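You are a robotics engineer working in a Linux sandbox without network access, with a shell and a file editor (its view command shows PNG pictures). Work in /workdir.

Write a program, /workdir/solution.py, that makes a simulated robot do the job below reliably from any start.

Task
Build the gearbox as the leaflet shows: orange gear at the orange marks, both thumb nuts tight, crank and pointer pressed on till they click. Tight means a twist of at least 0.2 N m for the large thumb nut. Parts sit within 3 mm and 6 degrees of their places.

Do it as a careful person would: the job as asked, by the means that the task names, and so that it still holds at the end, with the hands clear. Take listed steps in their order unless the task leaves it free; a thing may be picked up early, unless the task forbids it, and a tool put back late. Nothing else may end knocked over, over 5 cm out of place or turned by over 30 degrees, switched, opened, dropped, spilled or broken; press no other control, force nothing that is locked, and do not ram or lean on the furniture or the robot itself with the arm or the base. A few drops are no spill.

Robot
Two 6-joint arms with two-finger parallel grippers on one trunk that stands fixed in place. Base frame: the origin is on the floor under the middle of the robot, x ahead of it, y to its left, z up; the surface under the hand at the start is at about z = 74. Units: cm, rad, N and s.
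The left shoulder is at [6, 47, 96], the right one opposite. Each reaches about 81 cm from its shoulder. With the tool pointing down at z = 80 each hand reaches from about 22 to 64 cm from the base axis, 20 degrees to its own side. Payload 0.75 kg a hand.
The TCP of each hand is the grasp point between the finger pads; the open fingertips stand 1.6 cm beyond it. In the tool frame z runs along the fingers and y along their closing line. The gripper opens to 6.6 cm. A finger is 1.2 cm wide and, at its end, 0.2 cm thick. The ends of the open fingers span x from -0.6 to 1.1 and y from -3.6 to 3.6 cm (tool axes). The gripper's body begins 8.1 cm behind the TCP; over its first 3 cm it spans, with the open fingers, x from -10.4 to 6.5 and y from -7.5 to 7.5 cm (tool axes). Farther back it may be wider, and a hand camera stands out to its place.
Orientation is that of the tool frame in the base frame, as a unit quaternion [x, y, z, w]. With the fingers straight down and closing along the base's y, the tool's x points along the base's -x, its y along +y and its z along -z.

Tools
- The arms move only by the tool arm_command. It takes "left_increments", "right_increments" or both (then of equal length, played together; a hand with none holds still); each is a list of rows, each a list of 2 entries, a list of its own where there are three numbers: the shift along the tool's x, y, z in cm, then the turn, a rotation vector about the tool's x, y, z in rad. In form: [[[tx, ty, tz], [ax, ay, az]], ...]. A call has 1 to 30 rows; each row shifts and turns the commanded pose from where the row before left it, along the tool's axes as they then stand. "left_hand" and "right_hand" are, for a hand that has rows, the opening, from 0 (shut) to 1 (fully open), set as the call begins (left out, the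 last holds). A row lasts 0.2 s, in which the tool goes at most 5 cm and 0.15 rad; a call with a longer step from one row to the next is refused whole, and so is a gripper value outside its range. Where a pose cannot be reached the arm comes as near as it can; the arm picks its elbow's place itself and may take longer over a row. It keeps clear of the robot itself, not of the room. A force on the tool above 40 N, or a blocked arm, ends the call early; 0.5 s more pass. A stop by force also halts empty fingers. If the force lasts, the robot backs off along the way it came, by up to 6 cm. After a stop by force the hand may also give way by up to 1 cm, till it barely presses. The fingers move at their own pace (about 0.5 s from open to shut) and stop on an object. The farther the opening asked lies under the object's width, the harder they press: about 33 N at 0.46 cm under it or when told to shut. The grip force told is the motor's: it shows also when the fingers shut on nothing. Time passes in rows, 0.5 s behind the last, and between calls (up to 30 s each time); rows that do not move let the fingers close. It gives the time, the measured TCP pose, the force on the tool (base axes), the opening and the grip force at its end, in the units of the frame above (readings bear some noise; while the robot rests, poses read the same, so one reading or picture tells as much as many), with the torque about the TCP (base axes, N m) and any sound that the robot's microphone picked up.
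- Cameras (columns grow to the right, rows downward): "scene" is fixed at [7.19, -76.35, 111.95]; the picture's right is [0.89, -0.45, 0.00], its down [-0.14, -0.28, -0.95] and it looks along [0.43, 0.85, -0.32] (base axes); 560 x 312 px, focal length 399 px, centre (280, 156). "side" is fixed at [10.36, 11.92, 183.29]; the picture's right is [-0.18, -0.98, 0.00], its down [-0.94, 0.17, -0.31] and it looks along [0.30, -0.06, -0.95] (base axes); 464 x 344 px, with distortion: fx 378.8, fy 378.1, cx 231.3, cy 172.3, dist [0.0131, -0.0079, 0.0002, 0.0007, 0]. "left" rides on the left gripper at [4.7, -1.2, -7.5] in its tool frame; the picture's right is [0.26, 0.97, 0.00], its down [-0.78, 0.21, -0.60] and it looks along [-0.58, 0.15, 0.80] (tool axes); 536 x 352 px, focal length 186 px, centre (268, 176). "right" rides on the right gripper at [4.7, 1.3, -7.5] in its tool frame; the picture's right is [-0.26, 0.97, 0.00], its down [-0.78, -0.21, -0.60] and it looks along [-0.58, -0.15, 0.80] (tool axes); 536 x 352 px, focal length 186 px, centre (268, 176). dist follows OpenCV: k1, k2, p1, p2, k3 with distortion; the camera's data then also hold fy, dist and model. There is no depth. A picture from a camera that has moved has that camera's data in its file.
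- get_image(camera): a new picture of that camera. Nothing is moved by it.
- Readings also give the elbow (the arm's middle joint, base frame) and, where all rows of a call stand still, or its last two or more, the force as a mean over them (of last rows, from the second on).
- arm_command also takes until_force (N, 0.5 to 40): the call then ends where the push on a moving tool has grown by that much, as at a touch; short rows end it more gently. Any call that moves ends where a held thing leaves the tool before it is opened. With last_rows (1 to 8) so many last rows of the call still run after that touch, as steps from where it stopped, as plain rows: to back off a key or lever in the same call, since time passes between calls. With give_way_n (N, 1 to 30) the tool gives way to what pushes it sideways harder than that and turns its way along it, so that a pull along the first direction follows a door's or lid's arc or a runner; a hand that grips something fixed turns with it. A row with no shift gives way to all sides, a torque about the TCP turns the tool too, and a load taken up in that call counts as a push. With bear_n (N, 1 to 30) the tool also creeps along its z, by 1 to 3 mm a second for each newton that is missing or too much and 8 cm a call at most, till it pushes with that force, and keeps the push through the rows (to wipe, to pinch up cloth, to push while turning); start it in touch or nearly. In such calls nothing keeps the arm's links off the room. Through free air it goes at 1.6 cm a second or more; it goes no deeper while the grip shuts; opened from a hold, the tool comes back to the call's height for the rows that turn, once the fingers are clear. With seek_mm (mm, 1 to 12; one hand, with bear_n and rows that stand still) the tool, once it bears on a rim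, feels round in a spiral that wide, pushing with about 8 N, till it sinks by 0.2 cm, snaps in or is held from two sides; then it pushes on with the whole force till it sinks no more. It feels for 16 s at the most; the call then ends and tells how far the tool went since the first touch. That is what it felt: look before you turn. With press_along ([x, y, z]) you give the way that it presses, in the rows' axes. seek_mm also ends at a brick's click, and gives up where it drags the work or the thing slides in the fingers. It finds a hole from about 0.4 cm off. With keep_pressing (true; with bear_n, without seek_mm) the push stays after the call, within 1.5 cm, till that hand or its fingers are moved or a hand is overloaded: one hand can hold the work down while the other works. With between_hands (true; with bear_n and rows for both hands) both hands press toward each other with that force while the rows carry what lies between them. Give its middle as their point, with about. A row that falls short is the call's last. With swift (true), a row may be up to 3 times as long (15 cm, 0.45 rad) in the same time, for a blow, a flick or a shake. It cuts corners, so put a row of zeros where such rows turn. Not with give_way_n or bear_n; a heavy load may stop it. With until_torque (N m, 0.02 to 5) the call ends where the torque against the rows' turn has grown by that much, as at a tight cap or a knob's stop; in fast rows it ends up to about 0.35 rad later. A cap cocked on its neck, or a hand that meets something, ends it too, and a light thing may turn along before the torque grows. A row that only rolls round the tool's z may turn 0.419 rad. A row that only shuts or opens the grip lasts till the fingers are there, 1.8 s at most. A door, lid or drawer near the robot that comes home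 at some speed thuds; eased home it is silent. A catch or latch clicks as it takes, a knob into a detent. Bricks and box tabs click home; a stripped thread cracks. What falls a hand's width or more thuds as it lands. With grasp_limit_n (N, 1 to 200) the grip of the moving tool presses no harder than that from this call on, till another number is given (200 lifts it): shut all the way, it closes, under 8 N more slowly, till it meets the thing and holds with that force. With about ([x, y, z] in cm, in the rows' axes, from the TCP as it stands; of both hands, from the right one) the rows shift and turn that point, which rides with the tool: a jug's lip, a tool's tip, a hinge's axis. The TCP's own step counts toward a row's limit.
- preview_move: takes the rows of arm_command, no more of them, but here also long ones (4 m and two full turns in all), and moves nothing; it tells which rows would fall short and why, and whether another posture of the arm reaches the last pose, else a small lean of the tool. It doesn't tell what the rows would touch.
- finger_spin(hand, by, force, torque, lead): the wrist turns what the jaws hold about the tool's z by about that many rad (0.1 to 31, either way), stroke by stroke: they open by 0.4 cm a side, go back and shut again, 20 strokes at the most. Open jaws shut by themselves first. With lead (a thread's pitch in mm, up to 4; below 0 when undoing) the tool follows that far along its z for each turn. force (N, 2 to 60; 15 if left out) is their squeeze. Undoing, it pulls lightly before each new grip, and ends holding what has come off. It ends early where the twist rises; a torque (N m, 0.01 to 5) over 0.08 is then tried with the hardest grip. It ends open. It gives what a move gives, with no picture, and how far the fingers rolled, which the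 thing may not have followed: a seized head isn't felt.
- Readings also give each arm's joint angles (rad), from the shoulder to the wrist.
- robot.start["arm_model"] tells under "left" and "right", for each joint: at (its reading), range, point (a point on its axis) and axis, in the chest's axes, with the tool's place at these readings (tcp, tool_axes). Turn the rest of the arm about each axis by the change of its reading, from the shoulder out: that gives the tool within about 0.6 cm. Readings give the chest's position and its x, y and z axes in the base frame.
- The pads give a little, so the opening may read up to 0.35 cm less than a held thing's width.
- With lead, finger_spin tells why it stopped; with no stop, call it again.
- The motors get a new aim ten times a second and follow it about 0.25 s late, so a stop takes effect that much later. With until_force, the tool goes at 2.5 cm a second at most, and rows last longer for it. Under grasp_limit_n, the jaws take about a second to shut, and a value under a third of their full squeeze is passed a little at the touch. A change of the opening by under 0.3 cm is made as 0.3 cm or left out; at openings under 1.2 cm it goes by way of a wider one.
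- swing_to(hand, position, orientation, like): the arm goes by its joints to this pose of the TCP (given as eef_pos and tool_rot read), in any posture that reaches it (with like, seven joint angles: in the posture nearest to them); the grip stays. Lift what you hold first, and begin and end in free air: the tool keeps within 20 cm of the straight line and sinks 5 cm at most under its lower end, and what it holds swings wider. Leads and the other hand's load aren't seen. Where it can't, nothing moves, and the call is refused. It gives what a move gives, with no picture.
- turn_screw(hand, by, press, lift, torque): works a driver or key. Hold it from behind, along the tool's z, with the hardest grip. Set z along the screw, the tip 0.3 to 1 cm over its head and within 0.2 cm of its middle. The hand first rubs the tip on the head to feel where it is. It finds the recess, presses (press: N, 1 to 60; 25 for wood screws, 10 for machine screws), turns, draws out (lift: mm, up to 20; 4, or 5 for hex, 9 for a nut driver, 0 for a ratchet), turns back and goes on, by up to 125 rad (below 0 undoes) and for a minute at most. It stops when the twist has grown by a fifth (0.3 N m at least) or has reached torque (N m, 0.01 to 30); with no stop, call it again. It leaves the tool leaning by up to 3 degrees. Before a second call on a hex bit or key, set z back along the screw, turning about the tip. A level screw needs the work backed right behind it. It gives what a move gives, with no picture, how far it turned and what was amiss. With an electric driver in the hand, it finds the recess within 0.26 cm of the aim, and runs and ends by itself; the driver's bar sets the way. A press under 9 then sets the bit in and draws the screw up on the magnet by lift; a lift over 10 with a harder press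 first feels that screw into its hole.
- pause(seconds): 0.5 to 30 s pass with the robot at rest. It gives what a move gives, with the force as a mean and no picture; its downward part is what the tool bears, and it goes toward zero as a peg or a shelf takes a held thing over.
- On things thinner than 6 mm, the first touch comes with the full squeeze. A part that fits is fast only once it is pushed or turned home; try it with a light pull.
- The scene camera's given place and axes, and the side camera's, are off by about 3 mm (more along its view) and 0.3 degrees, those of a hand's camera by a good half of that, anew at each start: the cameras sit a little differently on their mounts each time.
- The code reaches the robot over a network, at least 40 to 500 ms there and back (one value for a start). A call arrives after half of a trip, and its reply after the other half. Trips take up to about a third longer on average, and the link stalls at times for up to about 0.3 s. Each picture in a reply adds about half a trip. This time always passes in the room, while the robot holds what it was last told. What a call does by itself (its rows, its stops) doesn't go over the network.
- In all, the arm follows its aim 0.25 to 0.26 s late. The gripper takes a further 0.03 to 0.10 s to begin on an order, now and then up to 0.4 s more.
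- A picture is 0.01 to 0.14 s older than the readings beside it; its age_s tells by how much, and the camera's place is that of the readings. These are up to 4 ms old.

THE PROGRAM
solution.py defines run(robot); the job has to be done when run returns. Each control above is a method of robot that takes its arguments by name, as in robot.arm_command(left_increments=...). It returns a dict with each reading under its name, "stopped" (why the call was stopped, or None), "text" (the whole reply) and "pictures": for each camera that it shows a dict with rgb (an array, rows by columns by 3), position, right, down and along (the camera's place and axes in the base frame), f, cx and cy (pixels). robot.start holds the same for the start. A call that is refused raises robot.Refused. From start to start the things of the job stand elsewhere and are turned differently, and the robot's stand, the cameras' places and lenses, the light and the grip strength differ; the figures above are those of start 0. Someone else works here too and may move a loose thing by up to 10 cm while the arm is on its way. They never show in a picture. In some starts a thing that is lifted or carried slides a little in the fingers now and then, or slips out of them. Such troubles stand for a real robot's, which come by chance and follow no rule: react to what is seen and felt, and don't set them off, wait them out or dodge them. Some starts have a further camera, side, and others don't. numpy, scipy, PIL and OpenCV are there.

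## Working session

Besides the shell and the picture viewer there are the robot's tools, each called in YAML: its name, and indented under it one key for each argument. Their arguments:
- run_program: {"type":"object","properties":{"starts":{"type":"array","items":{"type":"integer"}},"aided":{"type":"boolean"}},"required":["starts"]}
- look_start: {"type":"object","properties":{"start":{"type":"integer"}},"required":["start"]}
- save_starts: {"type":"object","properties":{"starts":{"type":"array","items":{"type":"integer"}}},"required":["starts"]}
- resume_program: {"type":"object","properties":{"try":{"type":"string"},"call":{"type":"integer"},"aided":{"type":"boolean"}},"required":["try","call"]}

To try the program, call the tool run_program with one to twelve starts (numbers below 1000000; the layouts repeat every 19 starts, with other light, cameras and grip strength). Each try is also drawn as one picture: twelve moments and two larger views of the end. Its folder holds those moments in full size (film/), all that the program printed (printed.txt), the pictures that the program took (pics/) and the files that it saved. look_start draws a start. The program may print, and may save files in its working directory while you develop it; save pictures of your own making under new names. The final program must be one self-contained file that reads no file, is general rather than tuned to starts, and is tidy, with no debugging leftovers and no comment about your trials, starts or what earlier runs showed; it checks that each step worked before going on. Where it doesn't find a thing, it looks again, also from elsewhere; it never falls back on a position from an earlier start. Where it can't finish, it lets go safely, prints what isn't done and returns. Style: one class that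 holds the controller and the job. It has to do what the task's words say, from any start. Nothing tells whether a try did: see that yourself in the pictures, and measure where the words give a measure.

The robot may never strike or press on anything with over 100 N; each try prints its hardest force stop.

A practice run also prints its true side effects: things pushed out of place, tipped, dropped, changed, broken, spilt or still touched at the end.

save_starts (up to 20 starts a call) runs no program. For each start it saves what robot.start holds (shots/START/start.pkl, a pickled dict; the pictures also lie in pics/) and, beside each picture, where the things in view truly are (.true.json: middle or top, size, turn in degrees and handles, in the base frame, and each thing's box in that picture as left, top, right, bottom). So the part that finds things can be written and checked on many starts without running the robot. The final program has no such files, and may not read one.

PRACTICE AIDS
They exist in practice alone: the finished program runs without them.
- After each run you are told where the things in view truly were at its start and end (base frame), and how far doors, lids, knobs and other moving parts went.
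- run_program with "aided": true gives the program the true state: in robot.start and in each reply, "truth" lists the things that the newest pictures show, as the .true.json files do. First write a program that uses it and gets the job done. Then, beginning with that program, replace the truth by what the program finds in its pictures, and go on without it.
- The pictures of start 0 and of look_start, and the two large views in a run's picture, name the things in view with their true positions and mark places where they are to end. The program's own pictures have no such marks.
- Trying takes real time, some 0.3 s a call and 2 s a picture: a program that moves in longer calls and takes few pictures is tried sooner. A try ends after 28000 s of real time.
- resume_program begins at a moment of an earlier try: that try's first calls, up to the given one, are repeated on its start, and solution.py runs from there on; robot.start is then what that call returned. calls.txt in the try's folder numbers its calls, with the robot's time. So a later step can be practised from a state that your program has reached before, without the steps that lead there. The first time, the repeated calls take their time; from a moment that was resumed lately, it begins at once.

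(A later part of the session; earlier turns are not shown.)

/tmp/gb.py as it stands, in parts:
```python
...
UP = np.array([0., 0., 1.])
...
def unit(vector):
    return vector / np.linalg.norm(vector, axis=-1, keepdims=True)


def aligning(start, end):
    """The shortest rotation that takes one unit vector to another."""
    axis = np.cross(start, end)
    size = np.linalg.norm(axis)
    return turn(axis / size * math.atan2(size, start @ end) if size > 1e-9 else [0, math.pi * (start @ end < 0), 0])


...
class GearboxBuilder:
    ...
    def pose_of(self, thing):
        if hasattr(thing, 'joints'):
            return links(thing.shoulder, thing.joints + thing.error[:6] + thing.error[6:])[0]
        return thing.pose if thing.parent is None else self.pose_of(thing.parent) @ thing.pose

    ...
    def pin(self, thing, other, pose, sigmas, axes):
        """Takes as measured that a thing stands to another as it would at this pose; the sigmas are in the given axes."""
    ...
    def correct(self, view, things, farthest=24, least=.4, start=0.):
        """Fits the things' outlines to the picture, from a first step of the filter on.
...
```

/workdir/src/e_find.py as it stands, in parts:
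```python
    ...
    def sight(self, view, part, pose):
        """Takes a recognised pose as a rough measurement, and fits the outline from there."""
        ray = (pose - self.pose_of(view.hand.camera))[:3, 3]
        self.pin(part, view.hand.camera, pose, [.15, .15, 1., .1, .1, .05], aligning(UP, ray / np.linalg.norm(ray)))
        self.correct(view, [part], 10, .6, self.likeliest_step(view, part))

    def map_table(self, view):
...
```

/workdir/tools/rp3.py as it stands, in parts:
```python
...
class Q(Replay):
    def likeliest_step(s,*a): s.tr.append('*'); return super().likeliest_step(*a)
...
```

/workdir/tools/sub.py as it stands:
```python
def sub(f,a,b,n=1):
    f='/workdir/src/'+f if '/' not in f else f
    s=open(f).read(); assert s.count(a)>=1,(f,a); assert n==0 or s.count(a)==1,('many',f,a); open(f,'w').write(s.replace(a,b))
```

```bash
cd /workdir; cat src/f_plan.py src/d_motion.py
```

```text
    # ------------------------------------------------------------ planning

    def obstacles(self, without=None):
        found = [apply(self.pose_of(part), part.shape.cloud) for part in self.parts
                 if part.pose is not None and part is not without and not any(part is hand.held for hand in self.hands)]
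        if self.leaflet is not None:
            sheet = np.mgrid[-LEAFLET[0] / 2 - 1:LEAFLET[0] / 2 + 1.1:2, 0:LEAFLET[1] + 1.5:2, 1:2].reshape(3, -1).T
            found.append(apply(self.leaflet, sheet))
        return np.vstack(found)

    def posture_cost(self, hand, poses):
        """How awkward tool poses, and those just above them, are for an arm; infinite out of reach."""
        cost = 3 * np.arccos(np.clip(-poses[..., 2, 2], -1, 1)) ** 2
        for lift in (0, 2.5):
            q, distance = joints_for(hand.shoulder - lift * UP, poses)
            _, lean, _, roll, pitch, twist = np.moveaxis(q, -1, 0)
            fine = (24 < distance) & (distance < STRETCH) & (.32 < pitch) & (pitch < 2.05) & (np.abs(roll) < 2.5)
            fine &= (np.abs(twist) < 2.85) & (lean < 1.15)
            cost = cost + np.where(fine, .06 * np.maximum(distance - 56, 0) ** 2 + .06 * twist ** 2 + .15 * roll ** 2
                                   + 3 * np.maximum(.65 - pitch, 0) ** 2, np.inf)
        x, y, z = np.moveaxis(poses[..., :3, :3] @ HAND_CORNERS.T + poses[..., :3, 3:], -2, 0)
        clear = (z > TABLE + .5) & (np.hypot(x, np.maximum(np.abs(y) - TRUNK[0], 0)) > TRUNK[1])
        return np.where(clear.all(-1), cost, np.inf)

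    def shun_cost(self, poses):
        """What it costs that tool poses are like those of grips that came to nothing."""
        return sum(1.2 * np.exp(4 * ((poses[..., :3, :3] * rot).sum((-2, -1)) - 3)) for rot in self.shunned)

    def contact_cost(self, pose, opening, points, graze):
        """How near the hand comes to the table and to the points; infinite if it touches, or its fingertips more than graze them."""
        points = apply(inverse(pose), points[np.linalg.norm(points - pose[:3, 3], axis=1) < 24])
        fingers = finger(-1, opening) + finger(1, opening)
        cost = 0.
        for part in fingers + HAND_BODY:
            fine = part is fingers[0] or part is fingers[3]
            gap = apply(pose, part.points)[:, 2].min() - TABLE + .3 * fine
            if len(points):
                gap = min(gap, depth_in(part, points).min())
            gap = gap * 4 + .3 if fine else gap
            if gap < .5 - 4 * graze * fine:
                return np.inf
            cost += max(0, 2 - gap) ** 2
        return cost

    def best_pose(self, costs, poses, opening, points, graze=0.):
        """The whole cost and the number of the best of the tool poses, whose postures cost so much."""
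        best = np.inf, None
        for number in np.argsort(costs):
            if costs[number] >= best[0]:
                break
            cost = costs[number] + self.contact_cost(poses[number], opening, points, graze)
            if cost < best[0]:
                best = cost, number
        return best

    def alike(self, part, pose):
        """The poses in which a part lies just as in this one."""
        count = part.shape.symmetry or 24
        return np.array([spun(pose, 2 * np.pi * k / count) for k in range(count)])

    def lying(self, part):
        """A loose part's pose, raised as far as it is thought to reach into the table."""
        pose = self.pose_of(part)
        return shifted(pose, UP * max(0, TABLE - apply(pose, part.shape.points)[:, 2].min()))

    def resting(self, kind, rot, spot, level=TABLE):
        return frame(np.r_[spot[:2] - (rot @ kind.centre)[:2], level - (kind.points @ rot[2]).min()], rot)

    def free_places(self, part, rots):
        """Poses with these orientations in which the part would rest on the bare table, clear of all else."""
        others, found = self.obstacles(part)[:, :2], []
        along, across, gap = (2, 3, 1.5) if part is self.bridge else (5, 6, 2.5)
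        for spot in np.mgrid[22:64:along, -40:50:across].reshape(2, -1).T:
            if self.on_table(self.wood, ring(2, spot, 8)).min() < .3:
                continue
            near = others[np.linalg.norm(others - spot, axis=1) < part.shape.radius + 3]
            for rot in rots:
                pose = self.resting(part.shape, rot, spot)
                own = apply(pose, part.shape.cloud[::5])[:, :2]
                if self.on_table(self.wood, own).min() > .3 and np.linalg.norm(own[:, None] - near, axis=2).min(initial=9) > gap:
                    found.append(pose)
        return found

    def stopovers(self, part):
        """Places where the part could be set down to be gripped anew, each as the poses that lie alike."""
        headings = ROUND[:18] if part is self.bridge else ROUND[::3]
        rots = [about_z(heading) @ rest for rest in part.shape.stable
                for heading in headings[:1 if rest[2, 2] > .99 and not part.shape.symmetry else None]]
        return [self.alike(part, pose) for pose in self.free_places(part, rots)]

    def plan(self, part, targets):
        """The first grip on the cheapest way to one of the targets, straight or by way of the table."""
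        options = [(hand, grip) for hand in self.hands for grip in part.shape.grips]
        places = [self.alike(part, self.lying(part)), np.array(targets)]
        points = self.obstacles(part)
        postures, exact, cost = {}, {}, np.zeros((len(options), 0))
        for more in (False, True):
            places += self.stopovers(part) if more else []
            for place in range(cost.shape[1], len(places)):
                for hand in self.hands:
                    mine = [k for k, option in enumerate(options) if option[0] is hand]
                    tools = places[place][None] @ np.array([options[k][1].frame for k in mine])[:, None]
                    costs = self.posture_cost(hand, tools) + self.shun_cost(tools) * (place == 0)
                    postures.update({(k, place): row for k, row in zip(mine, costs)})
                cost = np.c_[cost, [postures[k, place].min() + options[k][1].cost / 2 for k in range(len(options))]]
            while True:
                total, way = cheapest_way(cost)
                unsure = [edge for edge in way if edge not in exact]
                if not unsure:
                    break
                for k, place in unsure:
                    grip = options[k][1]
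                    value, exact[k, place] = self.best_pose(postures[k, place], places[place] @ grip.frame, grip.width + .9, points)
                    cost[k, place] = value + grip.cost / 2
            if total < REGRIP + .5:
                break
        if not way:
            return None
        (k, _), (_, place) = way[:2]
        hand, grip = options[k]
        return Record(cost=total, hand=hand, grip=grip, take=places[0][exact[k, 0]] @ grip.frame, final=place == 1, targets=places[place])

    def plan_tumble(self, part):
        """The easiest of the grips that turn a part over."""
        points, plans = self.obstacles(part), []
        for hand in self.hands:
            for grip in part.shape.tumbles:
                takes = self.alike(part, self.lying(part)) @ grip.frame
                costs = np.where(np.abs(takes[:, 2, 1]) < .3, self.posture_cost(hand, takes) + self.shun_cost(takes), np.inf)
                cost, number = self.best_pose(costs + grip.cost, takes, grip.width + .9, points)
                if number is not None:
                    plans.append(Record(cost=cost, hand=hand, grip=grip, take=takes[number], final=False))
        return min(plans, key=lambda plan: plan.cost, default=None)

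    def plan_fetch(self, part):
        """The easiest grip across a part's hub from any side, even askew, which is good enough to move it elsewhere."""
        pose, hub, points = self.lying(part), part.shape.grips[0], self.obstacles(part)
        level = apply(hub.frame, FINGERTIP)[2]
        place = apply(pose, [0, 0, np.clip(part.shape.centre[2], level - .1, level + .3)])
        rots = np.array([about_z(heading) @ turn([slope, 0, 0]) @ leaning(0, tilt)
                         for heading in ROUND for slope in (0, -.17, .17, -.33, .33) for tilt in np.radians(np.arange(-50, 51, 5))])
        takes = np.array([frame(place - rot @ FINGERTIP, rot) for rot in rots if abs(rot[:, 1] @ pose[:3, 2]) < .35])
        best = Record(cost=np.inf)
        for hand in self.hands:
            costs = self.posture_cost(hand, takes) + self.shun_cost(takes) + 15 * (takes[:, :3, 1] @ pose[:3, 2]) ** 2
            for number in np.argsort(costs):
                if costs[number] >= best.cost:
                    break
                x, y, z = (apply(inverse(takes[number]) @ pose, part.shape.cloud) - FINGERTIP).T
                width = max(hub.width, 2 * np.abs(y[(np.abs(x) < .9 - .3 * z) & (z < .2)]).max(initial=0))
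                cost = costs[number] + width - hub.width + self.contact_cost(takes[number], width + .9, points, .1)
                if cost < best.cost and width < WIDEST - 1:
                    grip = Record(frame=inverse(pose) @ takes[number], width=width, least=hub.width, tilt=0.)
                    best = Record(cost=cost, hand=hand, grip=grip, take=takes[number], final=False)
        return best if np.isfinite(best.cost) else None

    def obstacles_later(self, part):
        """What will stand in the way of taking a part when the gearbox is all but built."""
        built = [apply(self.pose_of(self.base) @ step.seat, step.parts[0].shape.cloud) for step in self.steps()[:-2]]
        return np.vstack([self.obstacles(part)] + built)

    def handy(self, part, pose, points, most):
        """Whether a part that lies at a pose among these points can be taken in a fitting grip, for less than a cost."""
        takes = np.vstack([self.alike(part, pose) @ grip.frame for grip in part.shape.grips])
        opening = max(grip.width for grip in part.shape.grips) + .9
        return any(self.best_pose(self.posture_cost(hand, takes), takes, opening, points)[0] < most for hand in self.hands)

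    def plan_put(self, hand, targets):
        """The best of the targets for the held part, as it is held."""
        tools = targets @ inverse(hand.held.pose)
        costs = self.posture_cost(hand, tools) + self.shun_cost(tools)
        number = self.best_pose(costs, tools, hand.opening + .9, self.obstacles(), graze=.3)[1]
        return None if number is None else targets[number]

    def around(self, seat, holds, without=None):
        """For each hand and grip, the tool poses all round a seat's axis, going clockwise, and what each costs."""
        points = self.obstacles(without)
        for hand in self.hands:
            for grip in holds:
                poses = np.array([spun(seat, -angle) @ grip.frame for angle in ROUND])
                costs = self.posture_cost(hand, poses)
                for k in np.flatnonzero(np.isfinite(costs)):
                    costs[k] += self.contact_cost(shifted(poses[k], .4 * UP), grip.width + 1., points, .3)
                yield hand, grip, poses, costs

    def plan_strokes(self, nut, seat):
        """The hand, the grip and the first angle of the longest easy turn about a seat, and the length of that turn."""
        best = -np.inf, None
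        for hand, grip, _, costs in self.around(self.pose_of(self.base) @ seat, nut.shape.grips, nut):
            for first in range(len(ROUND)):
                run = np.roll(costs, -first)[:21]
                values = 4 * np.log(ROUND[5:21]) - np.maximum.accumulate(run)[5:]
                if values.max() > best[0]:
                    best = values.max(), Record(hand=hand, grip=grip, opening=grip.width + 1.1, first=ROUND[first], sweep=ROUND[5 + values.argmax()])
        if best[1] is None:
            raise Unfinished(f'no hand can turn the {nut.name}')
        return best[1]

    def plan_press(self, pose, top):
        """The hand and the tool's orientation that can best press on a part at this pose, so high over its underside."""
        best = np.inf, None
        for hand, grip, poses, costs in self.around(pose, grips([(0, 0, top)], .6, tilts=np.r_[TILTS, .07, .2])):
            costs = costs + 4 * grip.tilt + .2 * np.abs(joints_for(hand.shoulder, poses)[0] - hand.joints).sum(1)
            if costs.min() < best[0]:
                best = costs.min(), Record(hand=hand, like=poses[costs.argmin(), :3, :3])
        if best[1] is None:
            raise Unfinished('no hand can press the part home')
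        return best[1]

    # ------------------------------------------------------------ moving

    def call(self, tool, **arguments):
        self.reply = getattr(self.robot, tool)(**arguments)
        for hand in self.hands:
            self.read(hand, self.reply)
        self.clicked |= any(sound in str(self.reply.get('heard')) for sound in ('click', 'snap'))
        return self.reply

    def sync(self, hand):
        """Sets the commanded pose outright, in free air, so that it is known again."""
        try:
            reply = self.call('swing_to', hand=hand.name, position=hand.command[:3, 3].tolist(),
                              orientation=Rotation.from_matrix(hand.command[:3, :3]).as_quat().tolist(),
                              like=list(self.reply[f'{hand.name}_joint angles']))
            hand.synced = not reply['stopped']
        except self.robot.Refused:
            hand.synced = False

    def send(self, hand, poses, opening=None, **options):
        """Plays the poses as the hand's commands, in rows rounded as the robot takes them.

        True if all were played. After a stop the commanded poses of both hands are no longer known exactly.
        """
        rows = []
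        for pose in poses:
            step = inverse(hand.command) @ pose
            count = int(max(np.linalg.norm(step[:3, 3]) / 4.8, np.linalg.norm(turn_vector(step[:3, :3])) / .145)) + 1
            for left in range(count, 0, -1):
                step = inverse(hand.command) @ pose
                shift, vector = (step[:3, 3] / left).round(2), (turn_vector(step[:3, :3]) / left).round(4)
                rows.append([shift.tolist(), vector.tolist()])
                hand.command = hand.command @ frame(shift, turn(vector))
        if opening is not None:
            options[f'{hand.name}_hand'] = min(1., opening / WIDEST)
        hand.parked = False
        for first in range(0, len(rows), 30):
            reply = self.call('arm_command', **{f'{hand.name}_increments': rows[first:first + 30]}, **options)
            if reply['stopped'] or 'out of reach' in reply['text']:
                for either in self.hands:
                    either.command = links(either.shoulder, either.joints - sag(either.shoulder, either.joints, NO_PUSH))[0]
                    either.synced = False
                if hand.held and 'left the tool' in (reply['stopped'] or ''):
                    self.dropped(hand)
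                return False
        return True

    def follow(self, hand, path, opening=None, push=NO_PUSH, free=False, **options):
        """Leads the joints along true joint angles, each command ahead by its joint's sag and friction.

        The fingertips' push (N) changes to the new one on the way.
        From moves through free air, what the model of the joints misses is learnt, and a command gone astray is noticed.
        """
        path = np.array(path) - hand.error[:6] - hand.error[6:]
        mark, way = hand.joints - sag(hand.shoulder, hand.joints, hand.push), np.zeros(6)
        poses = [] if opening is None else [hand.command]
        for row, q in enumerate(path):
            bend = sag(hand.shoulder, q, hand.push + (push - hand.push) * (row + 1) / len(path))
            aim = q - bend
            moved = np.abs(aim - mark) > 7e-4
            way[moved], mark[moved] = np.sign(aim - mark)[moved], aim[moved]
            poses.append(links(hand.shoulder, aim - hand.bias + way * (FRICTION + LOAD_FRICTION * np.abs(bend)))[0])
        done = self.send(hand, poses, opening, **options)
        if done and free and hand.synced and not hand.push.any():
            hand.bias += .06 * np.clip(hand.joints - path[-1], -.005, .005) * np.abs(way)
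            miss = inverse(links(hand.shoulder, path[-1])[0]) @ links(hand.shoulder, hand.joints)[0]
            hand.synced = np.linalg.norm(miss[:3, 3]) < .8 and np.linalg.norm(turn_vector(miss[:3, :3])) < .028
        hand.push = push * done
        return done

    def lean(self, hand, push, rows=4):
        """Changes the fingertips' push where they are."""
        return self.follow(hand, [hand.joints + hand.error[:6] + hand.error[6:]] * rows, push=push)

    def give(self, hand):
        """How far the fingertips yield to a push on something below them, in cm for each newton."""
        bent = [links(hand.shoulder, hand.joints + sag(hand.shoulder, hand.joints, push))[0] for push in (-UP, NO_PUSH)]
        return apply(bent[0], FINGERTIP)[2] - apply(bent[1], FINGERTIP)[2]

    def line(self, hand, start, goal, speed, about=np.zeros(3)):
        """Joint angles, one set a row, that take a point on the tool straight from one pose to another."""
        vector = turn_vector(goal[:3, :3] @ start[:3, :3].T)
        first, last = apply(start, about), apply(goal, about)
        count = int(max(np.linalg.norm(last - first), 18 * np.linalg.norm(vector)) / (.2 * speed) * 1.3) + 2
        poses = []
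        for share in np.sin(np.arange(1, count + 1) / count * np.pi / 2):
            rot = turn(vector * share) @ start[:3, :3]
            poses.append(frame(first + share * (last - first) - rot @ about, rot))
        return list(joints_for(hand.shoulder, np.array(poses), STRETCH + .6)[0])

    def move(self, hand, goal, speed=5., **options):
        return self.follow(hand, self.line(hand, self.pose_of(hand), goal, speed), **options)

    def rise(self, hand, height, speed=4.):
        return self.move(hand, shifted(self.pose_of(hand), height * UP), speed)

    def set_jaws(self, hand, opening, **options):
        self.send(hand, [hand.command], opening, **options)

    def clear_pose(self, hand, pose):
        """The pose, raised over all that stands on the table and drawn back from the leaflet."""
        points = np.vstack([FINGERTIP] + [part.points for part in HAND_BODY[:3]])
        if hand.held:
            points = np.vstack([points, apply(hand.held.pose, hand.held.shape.points)])
        floor = TABLE + (12.8 if self.pointer.seat is None else 15.)
        pose = shifted(pose, UP * max(0, floor - apply(pose, points)[:, 2].min()))
        if self.leaflet is not None:
            along, up, out = apply(inverse(self.leaflet) @ pose, points).T
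            beside = np.maximum(np.abs(along) - LEAFLET[0] / 2 - 2, 0) + np.maximum(up - LEAFLET[1] - 2, 0)
            pose = shifted(pose, self.leaflet[:3, 2] * max(0, (3 - 2 * beside - out).max()))
        return pose

    def travel(self, hand, goal, opening=None, tries=2):
        """Goes up, across and down to the goal, with the other arm out of the way."""
        for other in self.hands:
            if other is not hand and not other.parked and abs(goal[1, 3]) < 40:
                self.park(other)
        start = self.pose_of(hand)
        top, end = self.clear_pose(hand, start), self.clear_pose(hand, goal)
        path = self.line(hand, start, shifted(start, UP * (top[2, 3] - start[2, 3])), 12.) if top[2, 3] > start[2, 3] + .1 else []
        if path and (not hand.synced or opening is not None and abs(opening - hand.opening) > .5):
            if not self.follow(hand, path):
                return False
            path = []
        if not hand.synced:
            self.sync(hand)
        first, last = (joints_for(hand.shoulder, pose, STRETCH)[0] for pose in (top, end))
        count = int(np.max(np.abs(last - first) / [.06, .07, .09, .11, .11, .13]) * 1.2) + 2
        for share in np.arange(1, count + 1) / count:
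            pose = links(hand.shoulder, first + (last - first) * (share - .4 * np.sin(2 * np.pi * share) / np.pi))[0]
            path.append(joints_for(hand.shoulder, self.clear_pose(hand, pose), STRETCH)[0])
        done = self.follow(hand, path + self.line(hand, end, goal, 10.), opening, free=True)
        return done if hand.synced or not done or tries == 1 else self.travel(hand, goal, opening, tries - 1)

    def park(self, hand):
        hand.parked = self.travel(hand, frame([hand.shoulder[0] + 24, hand.side * 44, TABLE + 24], leaning(-.15 * hand.side, 0)))

    def viewing(self, hand, target, distance, heading=0., tilt=0.):
        """A tool pose that has the target in the clear part of the picture, from a heading beside the arm's own."""
        x, y = (target - hand.shoulder)[:2]
        poses, leans = [], np.arange(-.45, .95, .05)
        for lean in leans:
            rot = leaning(math.atan2(y, x) + heading * hand.side, lean)
            sight = rot @ hand.camera.pose[:3, :3] @ [0, -.4, .92]
            poses.append(frame(target - distance * sight - rot @ hand.camera.pose[:3, 3], rot))
        q, reach = joints_for(hand.shoulder, np.array(poses))
        awkward = np.maximum(np.abs(reach - 44) - 13, 0) + 20 * np.maximum(q[:, 4] - 2, 0)
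        return poses[np.argmin(awkward + np.abs(leans - tilt))]
```

```bash
cd /workdir; cat tools/dev_nut.py tools/dev_full.py tools/hooks.py tools/rp3.py tools/build.py; ls runs | tail -15
```

```text
import sys; sys.path.insert(0,'/workdir/tools')
from hooks import *
class T(Dev):
    built=False
    def may_lean(s,seat): pass
    def obstacles(s,without=None):
        P=super().obstacles(without)
        if not s.built: return P
        S=s.steps(); return np.vstack([P]+[apply(s.pose_of(s.base)@S[k].seat,S[k].parts[0].shape.cloud) for k in (4,5,6,7,11,12,13,14)])
    def fit_bridge(s,put):
        g=s.gears; s.gears=[]
        try: super().fit_bridge(put)
        finally: s.gears=g
def run(robot):
    b=T(robot); b.get_ready(); b.report(); b.save('s0')
    if b.run_steps(only=[8,9,10]):
        b.built=True; b.find_lost()
        N=sorted([n for n in b.nuts if n.pose is not None],key=lambda n:b.handy(n,b.lying(n),b.obstacles(n),3.),reverse=True)
        for n in b.nuts:
            if n is not N[0]: n.seat=frame([0,0,50])
        nut=N[0]; keep=nut.shape.tumbles
        for _ in range(3):
            try:
                b.free_hands(); b.find_lost()
                nut.shape.tumbles=grips([(0,0,.3)],2.65,tilts=(-.69,)); P=b.plan_tumble(nut); nut.shape.tumbles=keep
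                b.take(nut,P); rot=leaning(0,.88)@nut.pose[:3,:3]
                b.set_down(P.hand,[p for p in b.free_places(nut,[about_z(h)@rot for h in ROUND[::3]]) if 30<np.linalg.norm(p[:2,3]-P.hand.shoulder[:2])<46]); b.look(P.hand); break
            except Setback as e: b.log('PRE',e)
        b.run_steps(only=[15])
    b.withdraw(); b.log('END',b.doubts,'cpu',round(time.process_time()))
import sys; sys.path.insert(0,'/workdir/tools')
from hooks import *
def run(robot):
    b=Dev(robot); b.get_ready(); b.report(); b.save('s00'); b.lay_out(); b.save('s0'); ok=b.run_steps(UNTIL)
    if ok and NUT:
        try: b.nut_test()
        except Exception as e: b.log('NUT failed',repr(e))
    b.withdraw(); b.log('END',b.doubts,'cpu',round(time.process_time()))
UNTIL=99
NUT=False
from off import *
import os
import builtins
def _print(*a,**k):
    if 'file' not in k and getattr(Dev,'me',None): Dev.me.log('PRINT',*a)
    builtins.print(*a,**k)
gb.print=_print
class Dev(GearboxBuilder):
    def __init__(s,robot):
        super().__init__(robot); s.ncall=0; s.npic=0; s.truth={}; s.moves=[]; s.t0=time.time(); s.open_log(); s.keep(robot.start)
    def open_log(s): Dev.me=s; s.f=open('log.txt','a'); os.makedirs('ov',exist_ok=True)
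    def log(s,*a): print(f'[{s.ncall} {s.reply["time"]:.0f}s]',*a,file=s.f,flush=True)
    def keep(s,r):
        if r.get('truth'):
            s.truth=r['truth']; A=s.__dict__.setdefault('seen',[])
            for t in s.truth: A[:]=[u for u in A if u['name']!=t['name'] or np.linalg.norm(np.subtract(u['centre'],t['centre']))>1]+[t]
    def call(s,tool,**k):
        r=super().call(tool,**k); s.ncall+=1; s.keep(r)
        extra={a:b for a,b in r.items() if not any(a.startswith(p) for p in('left_','right_','chest','left joints','right joints')) and a not in('time','text','pictures','truth','stopped','stops so far') and len(a)<36}
        if r['stopped'] or extra or 'out of reach' in r['text'] or tool not in('arm_command','swing_to'): s.log('  !!',tool,r['stopped'],extra,'OUT OF REACH'*('out of reach' in r['text']))
        return r
    def follow(s,hand,path,opening=None,**o):
        e=hand.error[:6]+hand.error[6:]; was=hand.synced; r=super().follow(hand,path,opening,**o)
        goal=links(hand.shoulder,np.array(path[-1])-e)[0]; at=links(hand.shoulder,hand.joints)[0]
        extra=''
        if r and was and not hand.synced: s.log('DESYNC',hand.name,round(float(np.linalg.norm(turn_vector((inverse(goal)@at)[:3,:3]))),3),round(float(np.linalg.norm((at-goal)[:3,3])),2))
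        part=hand.held or getattr(s,'pressed',None)
        if part and part.pose is not None and s.base.pose is not None:
            B=inverse(s.pose_of(s.base))@s.pose_of(part); extra=f'part {B[:3,3].round(2)} {B[:2,2].round(2)}'
        elif np.any(o.get('push',0)): extra=f'tip {apply(inverse(s.pose_of(s.base))@s.pose_of(hand),FINGERTIP).round(2)}'
        if getattr(s,'nut',None) and np.any(o.get('push',0)):
            extra+=f' twist {hand.twist} open {hand.opening} grip {s.reply[hand.name+"_grasp_force"]}'
        s.log(f'  move {hand.name[0]} n={len(path)} err',((at-goal)[:3,3]*10).round(1),'F',hand.force.round(0),'push',np.linalg.norm(o.get('push',0)),extra)
        return r
    def photograph(s,hand):
        real=s.robot.get_image
        def spy(**k): r=real(**k); s.keep(r); s.raw=r['pictures'][hand.name]; return r
        class P: get_image=staticmethod(spy)
        rb=s.robot; s.robot=P
        try: v=super().photograph(hand)
        finally: s.robot=rb
        s.ncall+=1; s.npic+=1; v.raw=s.raw['rgb'][:v.free.shape[0]].copy(); v.gain=hand.gain.copy(); return v
    def look(s,hand):
        v=super().look(hand); cv2.imwrite(f'ov/{s.ncall:04d}.jpg',overlay(s,v),[1,88])
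        s.log(f'  look {hand.name[0]}',' '.join(f'{t.name[:4]}:{t.support:.1f}' for t in s.in_view(v,32) if t.support is not None and (t.support<.75 or t is hand.held)))
        return v
    def inspect(s,kind,place,shift=0.):
        before=s.missing(kind); s.got=[]; state=pickle.dumps({k:v for k,v in s.__dict__.items() if k not in('robot','f','raw','reply','got')}); t0=time.process_time(); super().inspect(kind,place,shift)
        os.makedirs('insp',exist_ok=True); pickle.dump(dict(state=state,name=before[0].name,place=place,views=[pack(v) for v in s.got],truth=s.seen if hasattr(s,'seen') else [],hands={h.name:h.error for h in s.hands}),open(f'insp/{s.ncall:04d}.pkl','wb')); s.got=None
        s.log('INSPECT',before[0].name,place.round(1),'->',[(apply(s.pose_of(p),kind.centre).round(1).tolist(),round(np.degrees(tilt_of(p.pose))),p.support and round(p.support,2)) for p in before if p.pose is not None].__repr__().replace('np.float64',''))
    def view_of(s,*a,**k):
        v=super().view_of(*a,**k)
        if getattr(s,'got',None) is not None: s.got.append(v)
        return v
    def candidates(s,views,kind):
        C=super().candidates(views,kind); s.log('CAND',s.missing(kind)[0].name,[(c.centre[:2].round().astype(int).tolist(),round(float(sum(list(c.values.values())[:3])),2)) for c in C[:len(s.missing(kind))+5]])
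        if len(views)>8 and not os.path.exists('survey.pkl'): pickle.dump(dict(state=pickle.dumps({k:v for k,v in s.__dict__.items() if k not in('robot','f','raw','reply','got')}),views=[pack(v) for v in views],truth=getattr(s,'seen',[])),open('survey.pkl','wb'))
        return C
    def report(s):
        out=[]
        for name,L in groups(s).items():
            for t in [t for t in getattr(s,'seen',[]) if t['name']==name]:
                E=[(np.linalg.norm((apply(s.pose_of(p),p.shape.centre)-t['centre'])[:2]),k) for k,p in enumerate(L) if p.pose is not None]
                d,k=min(E,default=(9,0)); p=L[k]
                if d>2.5: out.append(f'MISSING {name} {t["centre"]} t{t["tilt"]}')
                elif p is not s.base and (d>.9 or abs(np.degrees(tilt_of(p.pose))-t['tilt'])>7 or abs(apply(p.pose,p.shape.centre)[2]-t['centre'][2])>.6): out.append(f'OFF {name} {(apply(p.pose,p.shape.centre)-t["centre"]).round(1)} tilt {np.degrees(tilt_of(p.pose)):.0f}/{t["tilt"]}')
        s.log('REPORT',out,'cpu',round(time.process_time())); print(out,'calls',s.ncall,'cpu',round(time.process_time()),'missing',[p.name for p in s.missing()],'leaflet',s.leaflet is not None)
    def take(s,part,plan):
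        s.log('TAKE',part.name,plan.hand.name,'cost',round(plan.cost,2),'grip',np.degrees(plan.grip.tilt).round(),'final',plan.final,'at',apply(s.pose_of(part),part.shape.centre).round(1),'tilt',round(np.degrees(tilt_of(s.pose_of(part)))))
        super().take(part,plan); G=plan.grip.frame@part.pose; s.log('  in hand',G[:3,3].round(2),G[:2,2].round(2),'open',plan.hand.opening)
    def refit(s,view,part,poses,margin=0.):
        a=part.pose; r=super().refit(view,part,poses,margin)
        if r: s.log('  REFIT',part.name,(part.pose-a)[:3,3].round(2),np.degrees(turn_vector(part.pose[:3,:3]@a[:3,:3].T)).round())
        return r
    def look_again(s,hand,part):
        s.tell(part,'DOUBT'); super().look_again(hand,part); s.tell(part,'AGAIN')
    def base_moved(s,hand):
        a=s.base.pose.copy(); r=super().base_moved(hand)
        if r: s.log('BASEMOVED',(s.base.pose-a)[:2,3].round(2),np.degrees(turn_vector(s.base.pose[:3,:3]@a[:3,:3].T))[2].round(1),s.base.support)
        return r
    def work(s,put,aim,twist,wiggle,*a,**k):
        s.log('  work',twist,round(wiggle,2)); return super().work(put,aim,twist,wiggle,*a,**k)
    def seat_bearing(s,put): s.tell(put.part,'BEFORE SEAT'); super().seat_bearing(put)
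    def drive_bearing(s,put): s.tell(put.part,'BEFORE SEAT'); super().drive_bearing(put)
    def touch(s,plan,place): s.log('  TOUCH',plan.hand.name,'tilt',round(np.degrees(np.arccos(-plan.like[2,2])))); return super().touch(plan,place)
    def press(s,put,*a,**k):
        s.pressed=put.part
        try: return super().press(put,*a,**k)
        finally: s.pressed=None; s.tell(put.part,'PRESSED')
    def tamp(s,plan,place,forces,wiggle=0.):
        s.log('  TAMP',list(forces),wiggle,'tilt',round(np.degrees(np.arccos(-plan.like[2,2])))); super().tamp(plan,place,forces,wiggle)
    def plan_strokes(s,nut,seat):
        S=super().plan_strokes(nut,seat); s.log('strokes',S.hand.name,np.degrees([S.grip.tilt,S.first,S.sweep]).round()); s.nut=nut; return S
    def grip_nut(s,put,plan,afresh): super().grip_nut(put,plan,afresh); s.log('NUTH',round(s.height(put),2),put.part.support and round(put.part.support,2))
    def wrench(s,put,plan): r=super().wrench(put,plan); s.log('WRENCH',round(r,3)); return r
    def nut_test(s):
        nut=s.nuts[0]; put=Record(part=nut,parent=s.base,seat=nut.seat); plan=s.plan_strokes(nut,frame(nut.seat[:3,3])); put.hand=h=plan.hand
        def say(tag): s.log('NUT',tag,'twist',s.reply[h.name+'_torque'],'F',h.force.round(1),'q',s.reply[h.name+'_joint angles'],'open',h.opening,'grip',s.reply[h.name+'_grasp_force'])
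        s.grip_nut(put,plan,True)
        for k in range(4): s.stroke(put,plan,.08*k,.08*k+.08,.04,push=-3*UP); say('fwd')
        for k in range(16): s.send(h,[turned(h.command,.004*UP,s.pose_of(nut)[:3,3])]); say('back')
        for t in (.2,.25,.3,.35,.45):
            s.set_jaws(h,plan.opening); s.grip_nut(put,plan,True); r=s.stroke(put,plan,0,.7,.04,push=-3*UP,until_torque=t); say(f'until {t} free {r}')
        s.set_jaws(h,plan.opening); s.grip_nut(put,plan,True)
        if plan.grip.tilt<.2:
            s.call('finger_spin',hand=h.name,by=.8,force=60,torque=.5); s.log('NUT spin',repr(s.reply['text'][:900])); h.synced=False
            h.command=links(h.shoulder,h.joints-sag(h.shoulder,h.joints,NO_PUSH))[0]
        s.set_jaws(h,plan.opening); s.rise(h,3.)
    def lose(s,part): s.log('LOSE',part.name); super().lose(part)
    def let_go(s,put,*a,**k): s.tell(put.part,'RELEASE'); super().let_go(put,*a,**k)
    def done(s,step): return any(p.seat is not None and np.allclose(p.seat,step.seat,atol=.1) for p in step.parts)
    def stayed_on_seat(s,put):
        lost=put.part.pose is None; r=super().stayed_on_seat(put); s.log('RETRY',put.part.name,'lost',lost,'stayed',r); return r
    def run_steps(s,until=99,only=None):
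        import traceback
        try:
            for k,step in enumerate(s.steps()[:until]):
                if s.done(step) or only and k not in only: continue
                n=s.ncall; s.log('=== STEP',k,step.parts[0].name); s.nut=None; s.fit(step)
                p=[p for p in step.parts if p.seat is step.seat][0]; s.tell(p,f'DONE {k} in {s.ncall-n} calls sup {p.support and round(float(p.support),2)}'); s.save(f's{k+1}')
            return True
        except Exception: s.log(traceback.format_exc()); print('FAILED step',k,traceback.format_exc()[-200:])
    def other(s,cam,tag=''):
        r=s.robot.get_image(camera=cam); s.ncall+=1; s.keep(r); P=r['pictures'][cam]; cv2.imwrite(f'ov/{s.ncall:04d}_{cam}.jpg',P['rgb'][...,::-1],[1,92]); return P
    def true_of(s,part):
        name=[n for n,L in groups(s).items() if any(p is part for p in L)]
        T=[t for t in s.truth if name and t['name']==name[0]]
        if not T: return None
        c=apply(s.pose_of(part),part.shape.centre); t=min(T,key=lambda t:np.linalg.norm(c-t['centre']))
        return t
    def shows_in_bore(s,view,b,g): r=super().shows_in_bore(view,b,g); s.log('BORE',r); return r
    def tell(s,part,tag=''):
        if part.pose is None: return
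        t=s.true_of(part); P=s.pose_of(part); B=inverse(s.pose_of(s.base))@P
        s.log(tag,part.name,'in base',B[:3,3].round(2),'axis',B[:2,2].round(3),'| est',apply(P,part.shape.centre).round(2),'| true',t and (t['centre'],t['tilt'],t['foot_top_z']))
    def save(s,name):
        d={k:v for k,v in s.__dict__.items() if k not in('robot','f','raw','got')}; pickle.dump(d,open(f'{name}.pkl','wb')); s.log('SAVED',name,s.ncall)
    @classmethod
    def load(c,robot,path):
        s=c.__new__(c); s.__dict__.update(pickle.load(open(path,'rb'))); s.robot=robot; s.open_log(); return s
def pack(v): return dict(hand=v.hand.name,joints=v.joints,camera=v.camera,raw=v.raw,gain=v.gain,f=v.f,centre=v.centre,free=np.packbits(v.free>0),shape=v.free.shape)
def unpack(b,d):
    v=Record(hand=[h for h in b.hands if h.name==d['hand']][0],joints=d['joints'],camera=d['camera'],rgb=(d['raw'][:d['shape'][0]]*d['gain']).astype(np.float32),f=d['f'],centre=d['centre'])
    v.maps=colour_maps(v.rgb); v.masks=colour_masks(v); v.free=(np.unpackbits(d['free'])[:d['shape'][0]*d['shape'][1]].reshape(d['shape'])*255).astype(np.uint8); return v
from replay import *
import io,contextlib
from multiprocessing import Pool
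RUNS=[d.split('/')[-1] for r in('037','039','040','041','044') for d in sorted(glob.glob(f'/workdir/runs/{r}_start*'))]
class Q(Replay):
    def likeliest_step(s,*a): s.tr.append('*'); return super().likeliest_step(*a)
    def state(s,hand,tag):
        if tag!='mount': s.tr.append(f'{hand.name[0] if tag=="sight" else ""}{"--" if s.base.support is None else int(min(99,100*s.base.support))}')
def one(run):
    b=Q(run,105); b.tr=[]
    for h in b.hands: b.fit_mount(h)
    seen=set()
    while b.files:
        h=b.hands['right' in b.files[0][1].split('/')[-1]]
        if h.name not in seen:
            try: b.find_base(h)
            except (Done,AssertionError): break
            seen.add(h.name)
        else: b.look(h)
    return run,' '.join(b.tr).replace('* ','*')+'  '+' '.join(str(np.degrees(h.error[[3,5]]).round(1)) for h in b.hands)
def quiet(run):
    with contextlib.redirect_stdout(io.StringIO()): return one(run)
if __name__=='__main__':
    import replay; replay.overlay=lambda *a:None
    with Pool(2) as p:
        for r,t in p.imap(quiet,RUNS): print(r[4:].replace('start',''),t.replace(' --',''))
import glob,sys
def source(): return ''.join(open(f).read() for f in sorted(glob.glob('/workdir/src/[a-z]_*.py')))
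def module():
    import types
    m=types.ModuleType('gb'); sys.modules['gb']=m; s=source(); open('/tmp/gb.py','w').write(s); exec(compile(s,'/tmp/gb.py','exec'),m.__dict__); return m
043_start152
043_start154
043_start157
044_start200
044_start201
044_start202
044_start203
044_start204
044_start205
044_start206
044_start207
044_start208
044_start209
044_start210
044_start211
```

```bash
cd /workdir/tools; python - <<'E'
from sub import sub
sub('e_find.py', """        self.pin(part, view.hand.camera, pose, [.15, .15, 1., .1, .1, .05], aligning(UP, ray / np.linalg.norm(ray)))
        self.correct(view, [part], 10, .6, self.likeliest_step(view, part))
""", """        self.pin(part, view.hand.camera, pose, [.3, .3, 2.5, .25, .25, .1], aligning(UP, unit(ray)))
        view.camera = self.pose_of(view.hand.camera)
        self.correct(view, [part], 12, .4, self.likeliest_step(view, part))
""")
E
time python rp3.py
```

```text
102 *r98 *97 *99 *99 *99 *l99 *99 *99 95 94 99 99 99 97 99 95 99 98 99 99  [ 1.3 -0.3] [-3.3 -4.5]
86 *r99 *99 *96 *95 *98 *l99 *99 *86 *99 *99 99 99 99 99 98 99  [-0.8 -2.3] [-2.  -0.8]
87 *r97 *99 *96 *93 *96 *95 91 95 *l99 *98 *99 *98 98 99 98 95 99 93 90 98 93 98  [-0.   0.1] [ 4.7 -3.8]
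88 *r99 *97 *94 *97 *98 *l99 *99 *99 *99 98 99 99 99 91 99 92 99 99 99 99 99 97  [-0.9  0.8] [-4.4 -2.2]
89 *r99 *99 *89 *92 *97 *l99 *99 *99 99 99 99 99 98 99 91 99  [ 2.5 -2.3] [0.2 0.6]
90 *r98 *99 *99 *99 *99 *l99 *99 *96 *95 99 99 99 97 99 99 99 96 86  [-1.3  0.1] [ 1.1 -2.2]
91 *r99 *99 *98 *98 *99 *l99 *99 *99 *96 99 98 99 95 98 99 93 87 97  [0.6 0.5] [-0.   2.9]
92 *r96 *99 *98 *96 *99 *l98 *99 *89 *96 *99 99 99 99 96 99 98 95 99 99 98  [-0.4  0. ] [-3.   0.6]
93 *r99 *99 *99 *97 *99 *l99 *99 *99 *94 99 99 99 98 94 99 93 92 98 93 99  [-1.1  1.4] [-3.1 -2.6]
94 *r99 *99 *99 *97 *96 *l99 *99 *99 *99 99 96 99 99 97 99 92 88 99 99 96 99  [-2.3 -0.4] [2.5 2.2]
95 *r97 *99 *99 *99 *99 *l89 *99 *87 *99 99 92 99 99 98 99 98 99 97 97  [-2.3 -1.7] [ 0.8 -0.2]
96 *r98 *99 *99 *97 *95 *l98 *99 *98 *99 99 94 99 99 99 95 98 98 99 95  [-1.8  2.8] [ 0.9 -2. ]
104 *r99 *99 *95 *96 *99 *l99 *99 *99 97 95 99 99 99 95 99 97 92 94 99 97 99 99 95  [-1.6 -2.6] [-0.1 -5.6]
105 *r98 *98 *95 *97 *98 *l99 *99 *83 *99 *99 99 99 97 99 97 99  [-0.5 -2.4] [-1.9 -0.9]
106 *r95 *99 *97 *95 *97 *97 *96 96 *l99 *95 *99 *94 98 99 99 99 99 97 91 97 95 97 99  [-0.   0.1] [ 4.6 -3.6]
107 *r99 *99 *94 *99 *99 *l99 *99 *99 *99 97 98 99 99 92 99 95 94 98 99 99 98 90  [-0.8  0.8] [-4.4 -2.2]
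108 *r98 *99 *89 *89 *97 *l99 *99 *99 *99 99 96 99 98 99 88 99  [ 2.6 -2.3] [0.  0.7]
109 *r96 *99 *99 *96 *99 *l95 *99 *99 *95 99 96 99 87 99 95 99 99 85  [-1.3  0.1] [ 1.1 -2.3]
110 *r99 *99 *99 *99 *98 *l99 *99 *99 *95 99 97 99 91 94 99 90 99 99 99  [0.5 0.7] [0.  2.8]
111 *r99 *99 *99 *97 *96 *l98 *99 *87 *99 *99 99 99 99 97 99 93 94 99 99  [-0.4  0.1] [-2.9  0.6]
112 *r99 *99 *99 *99 *98 *l99 *99 *99 *98 99 95 99 99 92 99 92 94 96 94 99 99  [-1.1  1.5] [-3.1 -2.8]
113 *r98 *99 *99 *95 *96 *l99 *99 *99 94 99 98 99 99 92 99 91 97 99 99 95  [-2.3 -0.5] [2.5 2.1]
114 *r98 *99 *98 *97 *99 *l92 *99 *93 *99 98 91 99 99 99 99 99 97 94  [-2.2 -1.9] [ 0.8 -0.2]
115 *r97 *99 *99 *98 *92 *l96 *99 *87 *99 99 99 99 99 97 89 98 98 99 98  [-1.8  2.8] [ 0.9 -2. ]
116 *r99 *99 *99 *98 *99 *l99 *99 *99 *92 98 92 99 99 93 99 95 86 89 95 95 88  [1.3 2.6] [2.8 2.5]
117 *r97 *99 *99 *91 *96 *l96 *98 *97 *90 98 97 99 99 95 87 99 92 99 92 95 92  [2.  1.7] [ 1.2 -0.7]
118 *r96 *99 *94 *93 *93 *l97 *99 *90 *99 99 98 99 99 99 95 93 99 97 99 97 99 99 98  [-3.6 -1.9] [ 1.  -1.2]
119 *r99 *99 *99 *92 *96 *l99 *99 *99 *86 99 96 98 98 90 99 93 99 99 98 97 98 97 91  [-2.8 -1.7] [-2.9 -3.5]
120 *r95 *95 *98 *93 *93 *l97 *99 *95 *97 99 98 97 99 97 98 91 91 99 98 99  [-3.8 -0.4] [ 1. -1.]
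121 *r99 *98 *99 *97 *99 *l99 *99 *99 95 99 95 99 91 95 96 99 97 99 99 90  [ 1.3 -0.4] [-3.3 -4.5]
122 *r99 *99 *99 *97 *99 *l99 *99 *98 89 99 92 99 98 99 99 98 99 90 99  [ 1.2 -1.5] [ 1.3 -1.3]
124 *r97 *99 *95 *96 *99 *l99 *99 *77 *99 *99 98 99 99 99 98 99  [-0.7 -2.3] [-2.  -0.9]
125 *r98 *99 *98 *97 *98 *98 *93 95 98 93 96 *l97 *96 *99 *98 97 96 94 99 99 91 98 92 99 89 97  [-0.1  0.1] [ 4.6 -3.7]
127 *r97 *99 *86 *96 *99 *l99 *99 *98 *93 99 98 99 99 99 95 98  [ 2.6 -2.3] [0.2 0.7]
131 *r99 *99 *97 *99 *98 *l99 *99 *99 *94 99 99 99 99 90 99 93 98 97  [-1.1  1.3] [-3.  -2.7]
132 *r99 *99 *98 *99 *98 *l99 *99 *99 *99 99 95 99 99 97 99 96 99 99 94 95  [-2.2 -0.6] [2.5 2.2]
133 *r99 *99 *99 *99 *99 *l89 *99 *92 *99 99 91 99 99 93 99 99 99 95  [-2.3 -1.7] [ 0.7 -0.1]
134 *r96 *99 *99 *97 *93 *l88 *99 *99 *99 *99 96 99 99 99 92 97 97 99  [-1.7  2.8] [ 0.9 -2. ]
135 *r99 *99 *99 *99 *98 *l99 *99 *99 *90 98 94 97 99 90 99 96 91 89 93 97 92  [1.4 2.4] [2.7 2.5]
136 *r99 *99 *96 *95 *93 *l99 *98 *98 *98 94 97 99 99 99 90 99 93 99 88 96 91  [1.9 1.9] [ 1.1 -0.7]
137 *r97 *99 *94 *93 *93 *l99 *99 *86 *99 99 99 99 99 99 93 99 99 99 99 99 99 99 99  [-3.7 -1.8] [ 0.9 -1.3]
138 *r99 *99 *99 *86 *93 *l97 *99 *99 *88 97 87 93 99 94 99 89 99 99 99 94 95 94 95  [-2.9 -1.7] [-2.9 -3.7]
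139 *r19 *r99 *99 *99 *94 *97 *l86 *99 *86 *99 99 98 90 99 92 94 93 97 98 98  [-3.9 -0.4] [ 1.3 -1. ]
140 *r99 *99 *99 *96 *99 *l99 *99 *99 95 92 99 99 94 95 96 99 96 98 99  [ 1.3 -0.3] [-3.4 -4.4]
141 *r99 *99 *99 *98 *99 *l99 *99 *98 90 99 94 89 99 98 99 98 99 86 99  [ 1.3 -1.8] [ 1.3 -1.3]
142 *r99 *99 *95 *90 *99 *l99 *99 *99 94 97 95 99 99 99 99 98 95 92 99 94 99 99 97  [-1.6 -2.5] [-0.2 -5.5]
143 *r98 *99 *98 *97 *98 *l99 *99 *81 *98 *99 98 99 99 99 97 99  [-0.6 -2.4] [-2.  -0.8]
144 *r92 *99 *98 *90 *96 *97 *87 95 *l99 *95 *99 *96 99 99 99 97 99 86 96 85 96 96 94  [ 0.1 -0.3] [ 4.6 -3.8]
200 *r99 *99 *94 *94 *98 *l99 *99 *80 *99 *99 96 99 99 99 92 99  [-0.5 -2.5] [-2.  -0.8]
201 *r95 *99 *99 *97 *99 *97 96 95 *l99 *96 *98 98 99 98 98 99 99 98 94 96 92 97 95 96 97 94  [0.1 0.1] [ 4.8 -3.7]
202 *r99 *99 *95 *95 *99 *l99 *99 *99 *96 98 98 97 95 91 99 95 88 93 99 99 94 95 88  [-0.9  1. ] [-4.3 -2.2]
203 *r98 *99 *87 *92 *97 *l99 *99 *99 84 99 95 99 94 99 82 98  [ 2.5 -2.3] [0.2 0.6]
204 *r94 *99 *99 *99 *99 *l93 *99 *89 *94 99 98 98 97 99 99 99 97 87 97  [-1.3  0.2] [ 1.2 -2.4]
205 *r96 *99 *97 *98 *97 *l99 *99 *99 *99 99 99 99 99 91 99 92 99 99 99  [0.5 0.8] [-0.1  2.8]
206 *r95 *98 *97 *96 *96 *l99 *99 *84 *99 *99 99 99 99 93 99 95 94 97 99  [-0.4  0. ] [-3.   0.7]
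207 *r97 *87 *93 *98 *96 *l99 *99 *96 *88 99 99 98 97 87 99 92 96 92 96 99  [-1.2  1.4] [-3.1 -2.7]
208 *r99 *99 *99 *92 *96 *l99 *99 *99 *97 99 93 99 99 93 99 91 99 99 91 99  [-2.2 -0.6] [2.4 2. ]
209 *r98 *99 *99 *99 *99 *l94 *99 *90 *99 99 93 99 99 94 99 99 99 99 98 99  [-2.3 -1.7] [ 0.7 -0. ]
210 *r97 *99 *99 *97 *95 *l92 *99 *89 *99 99 96 99 99 99 95 98 98 99 97  [-1.7  2.8] [ 1.1 -2.1]
211 *r99 *99 *99 *98 *99 *l99 *99 *99 *90 98 99 99 99 96 99 99 66 89 93 97 92  [1.3 2.5] [2.6 2.5]
real	3m52.733s
user	7m34.538s
sys	0m2.802s
```

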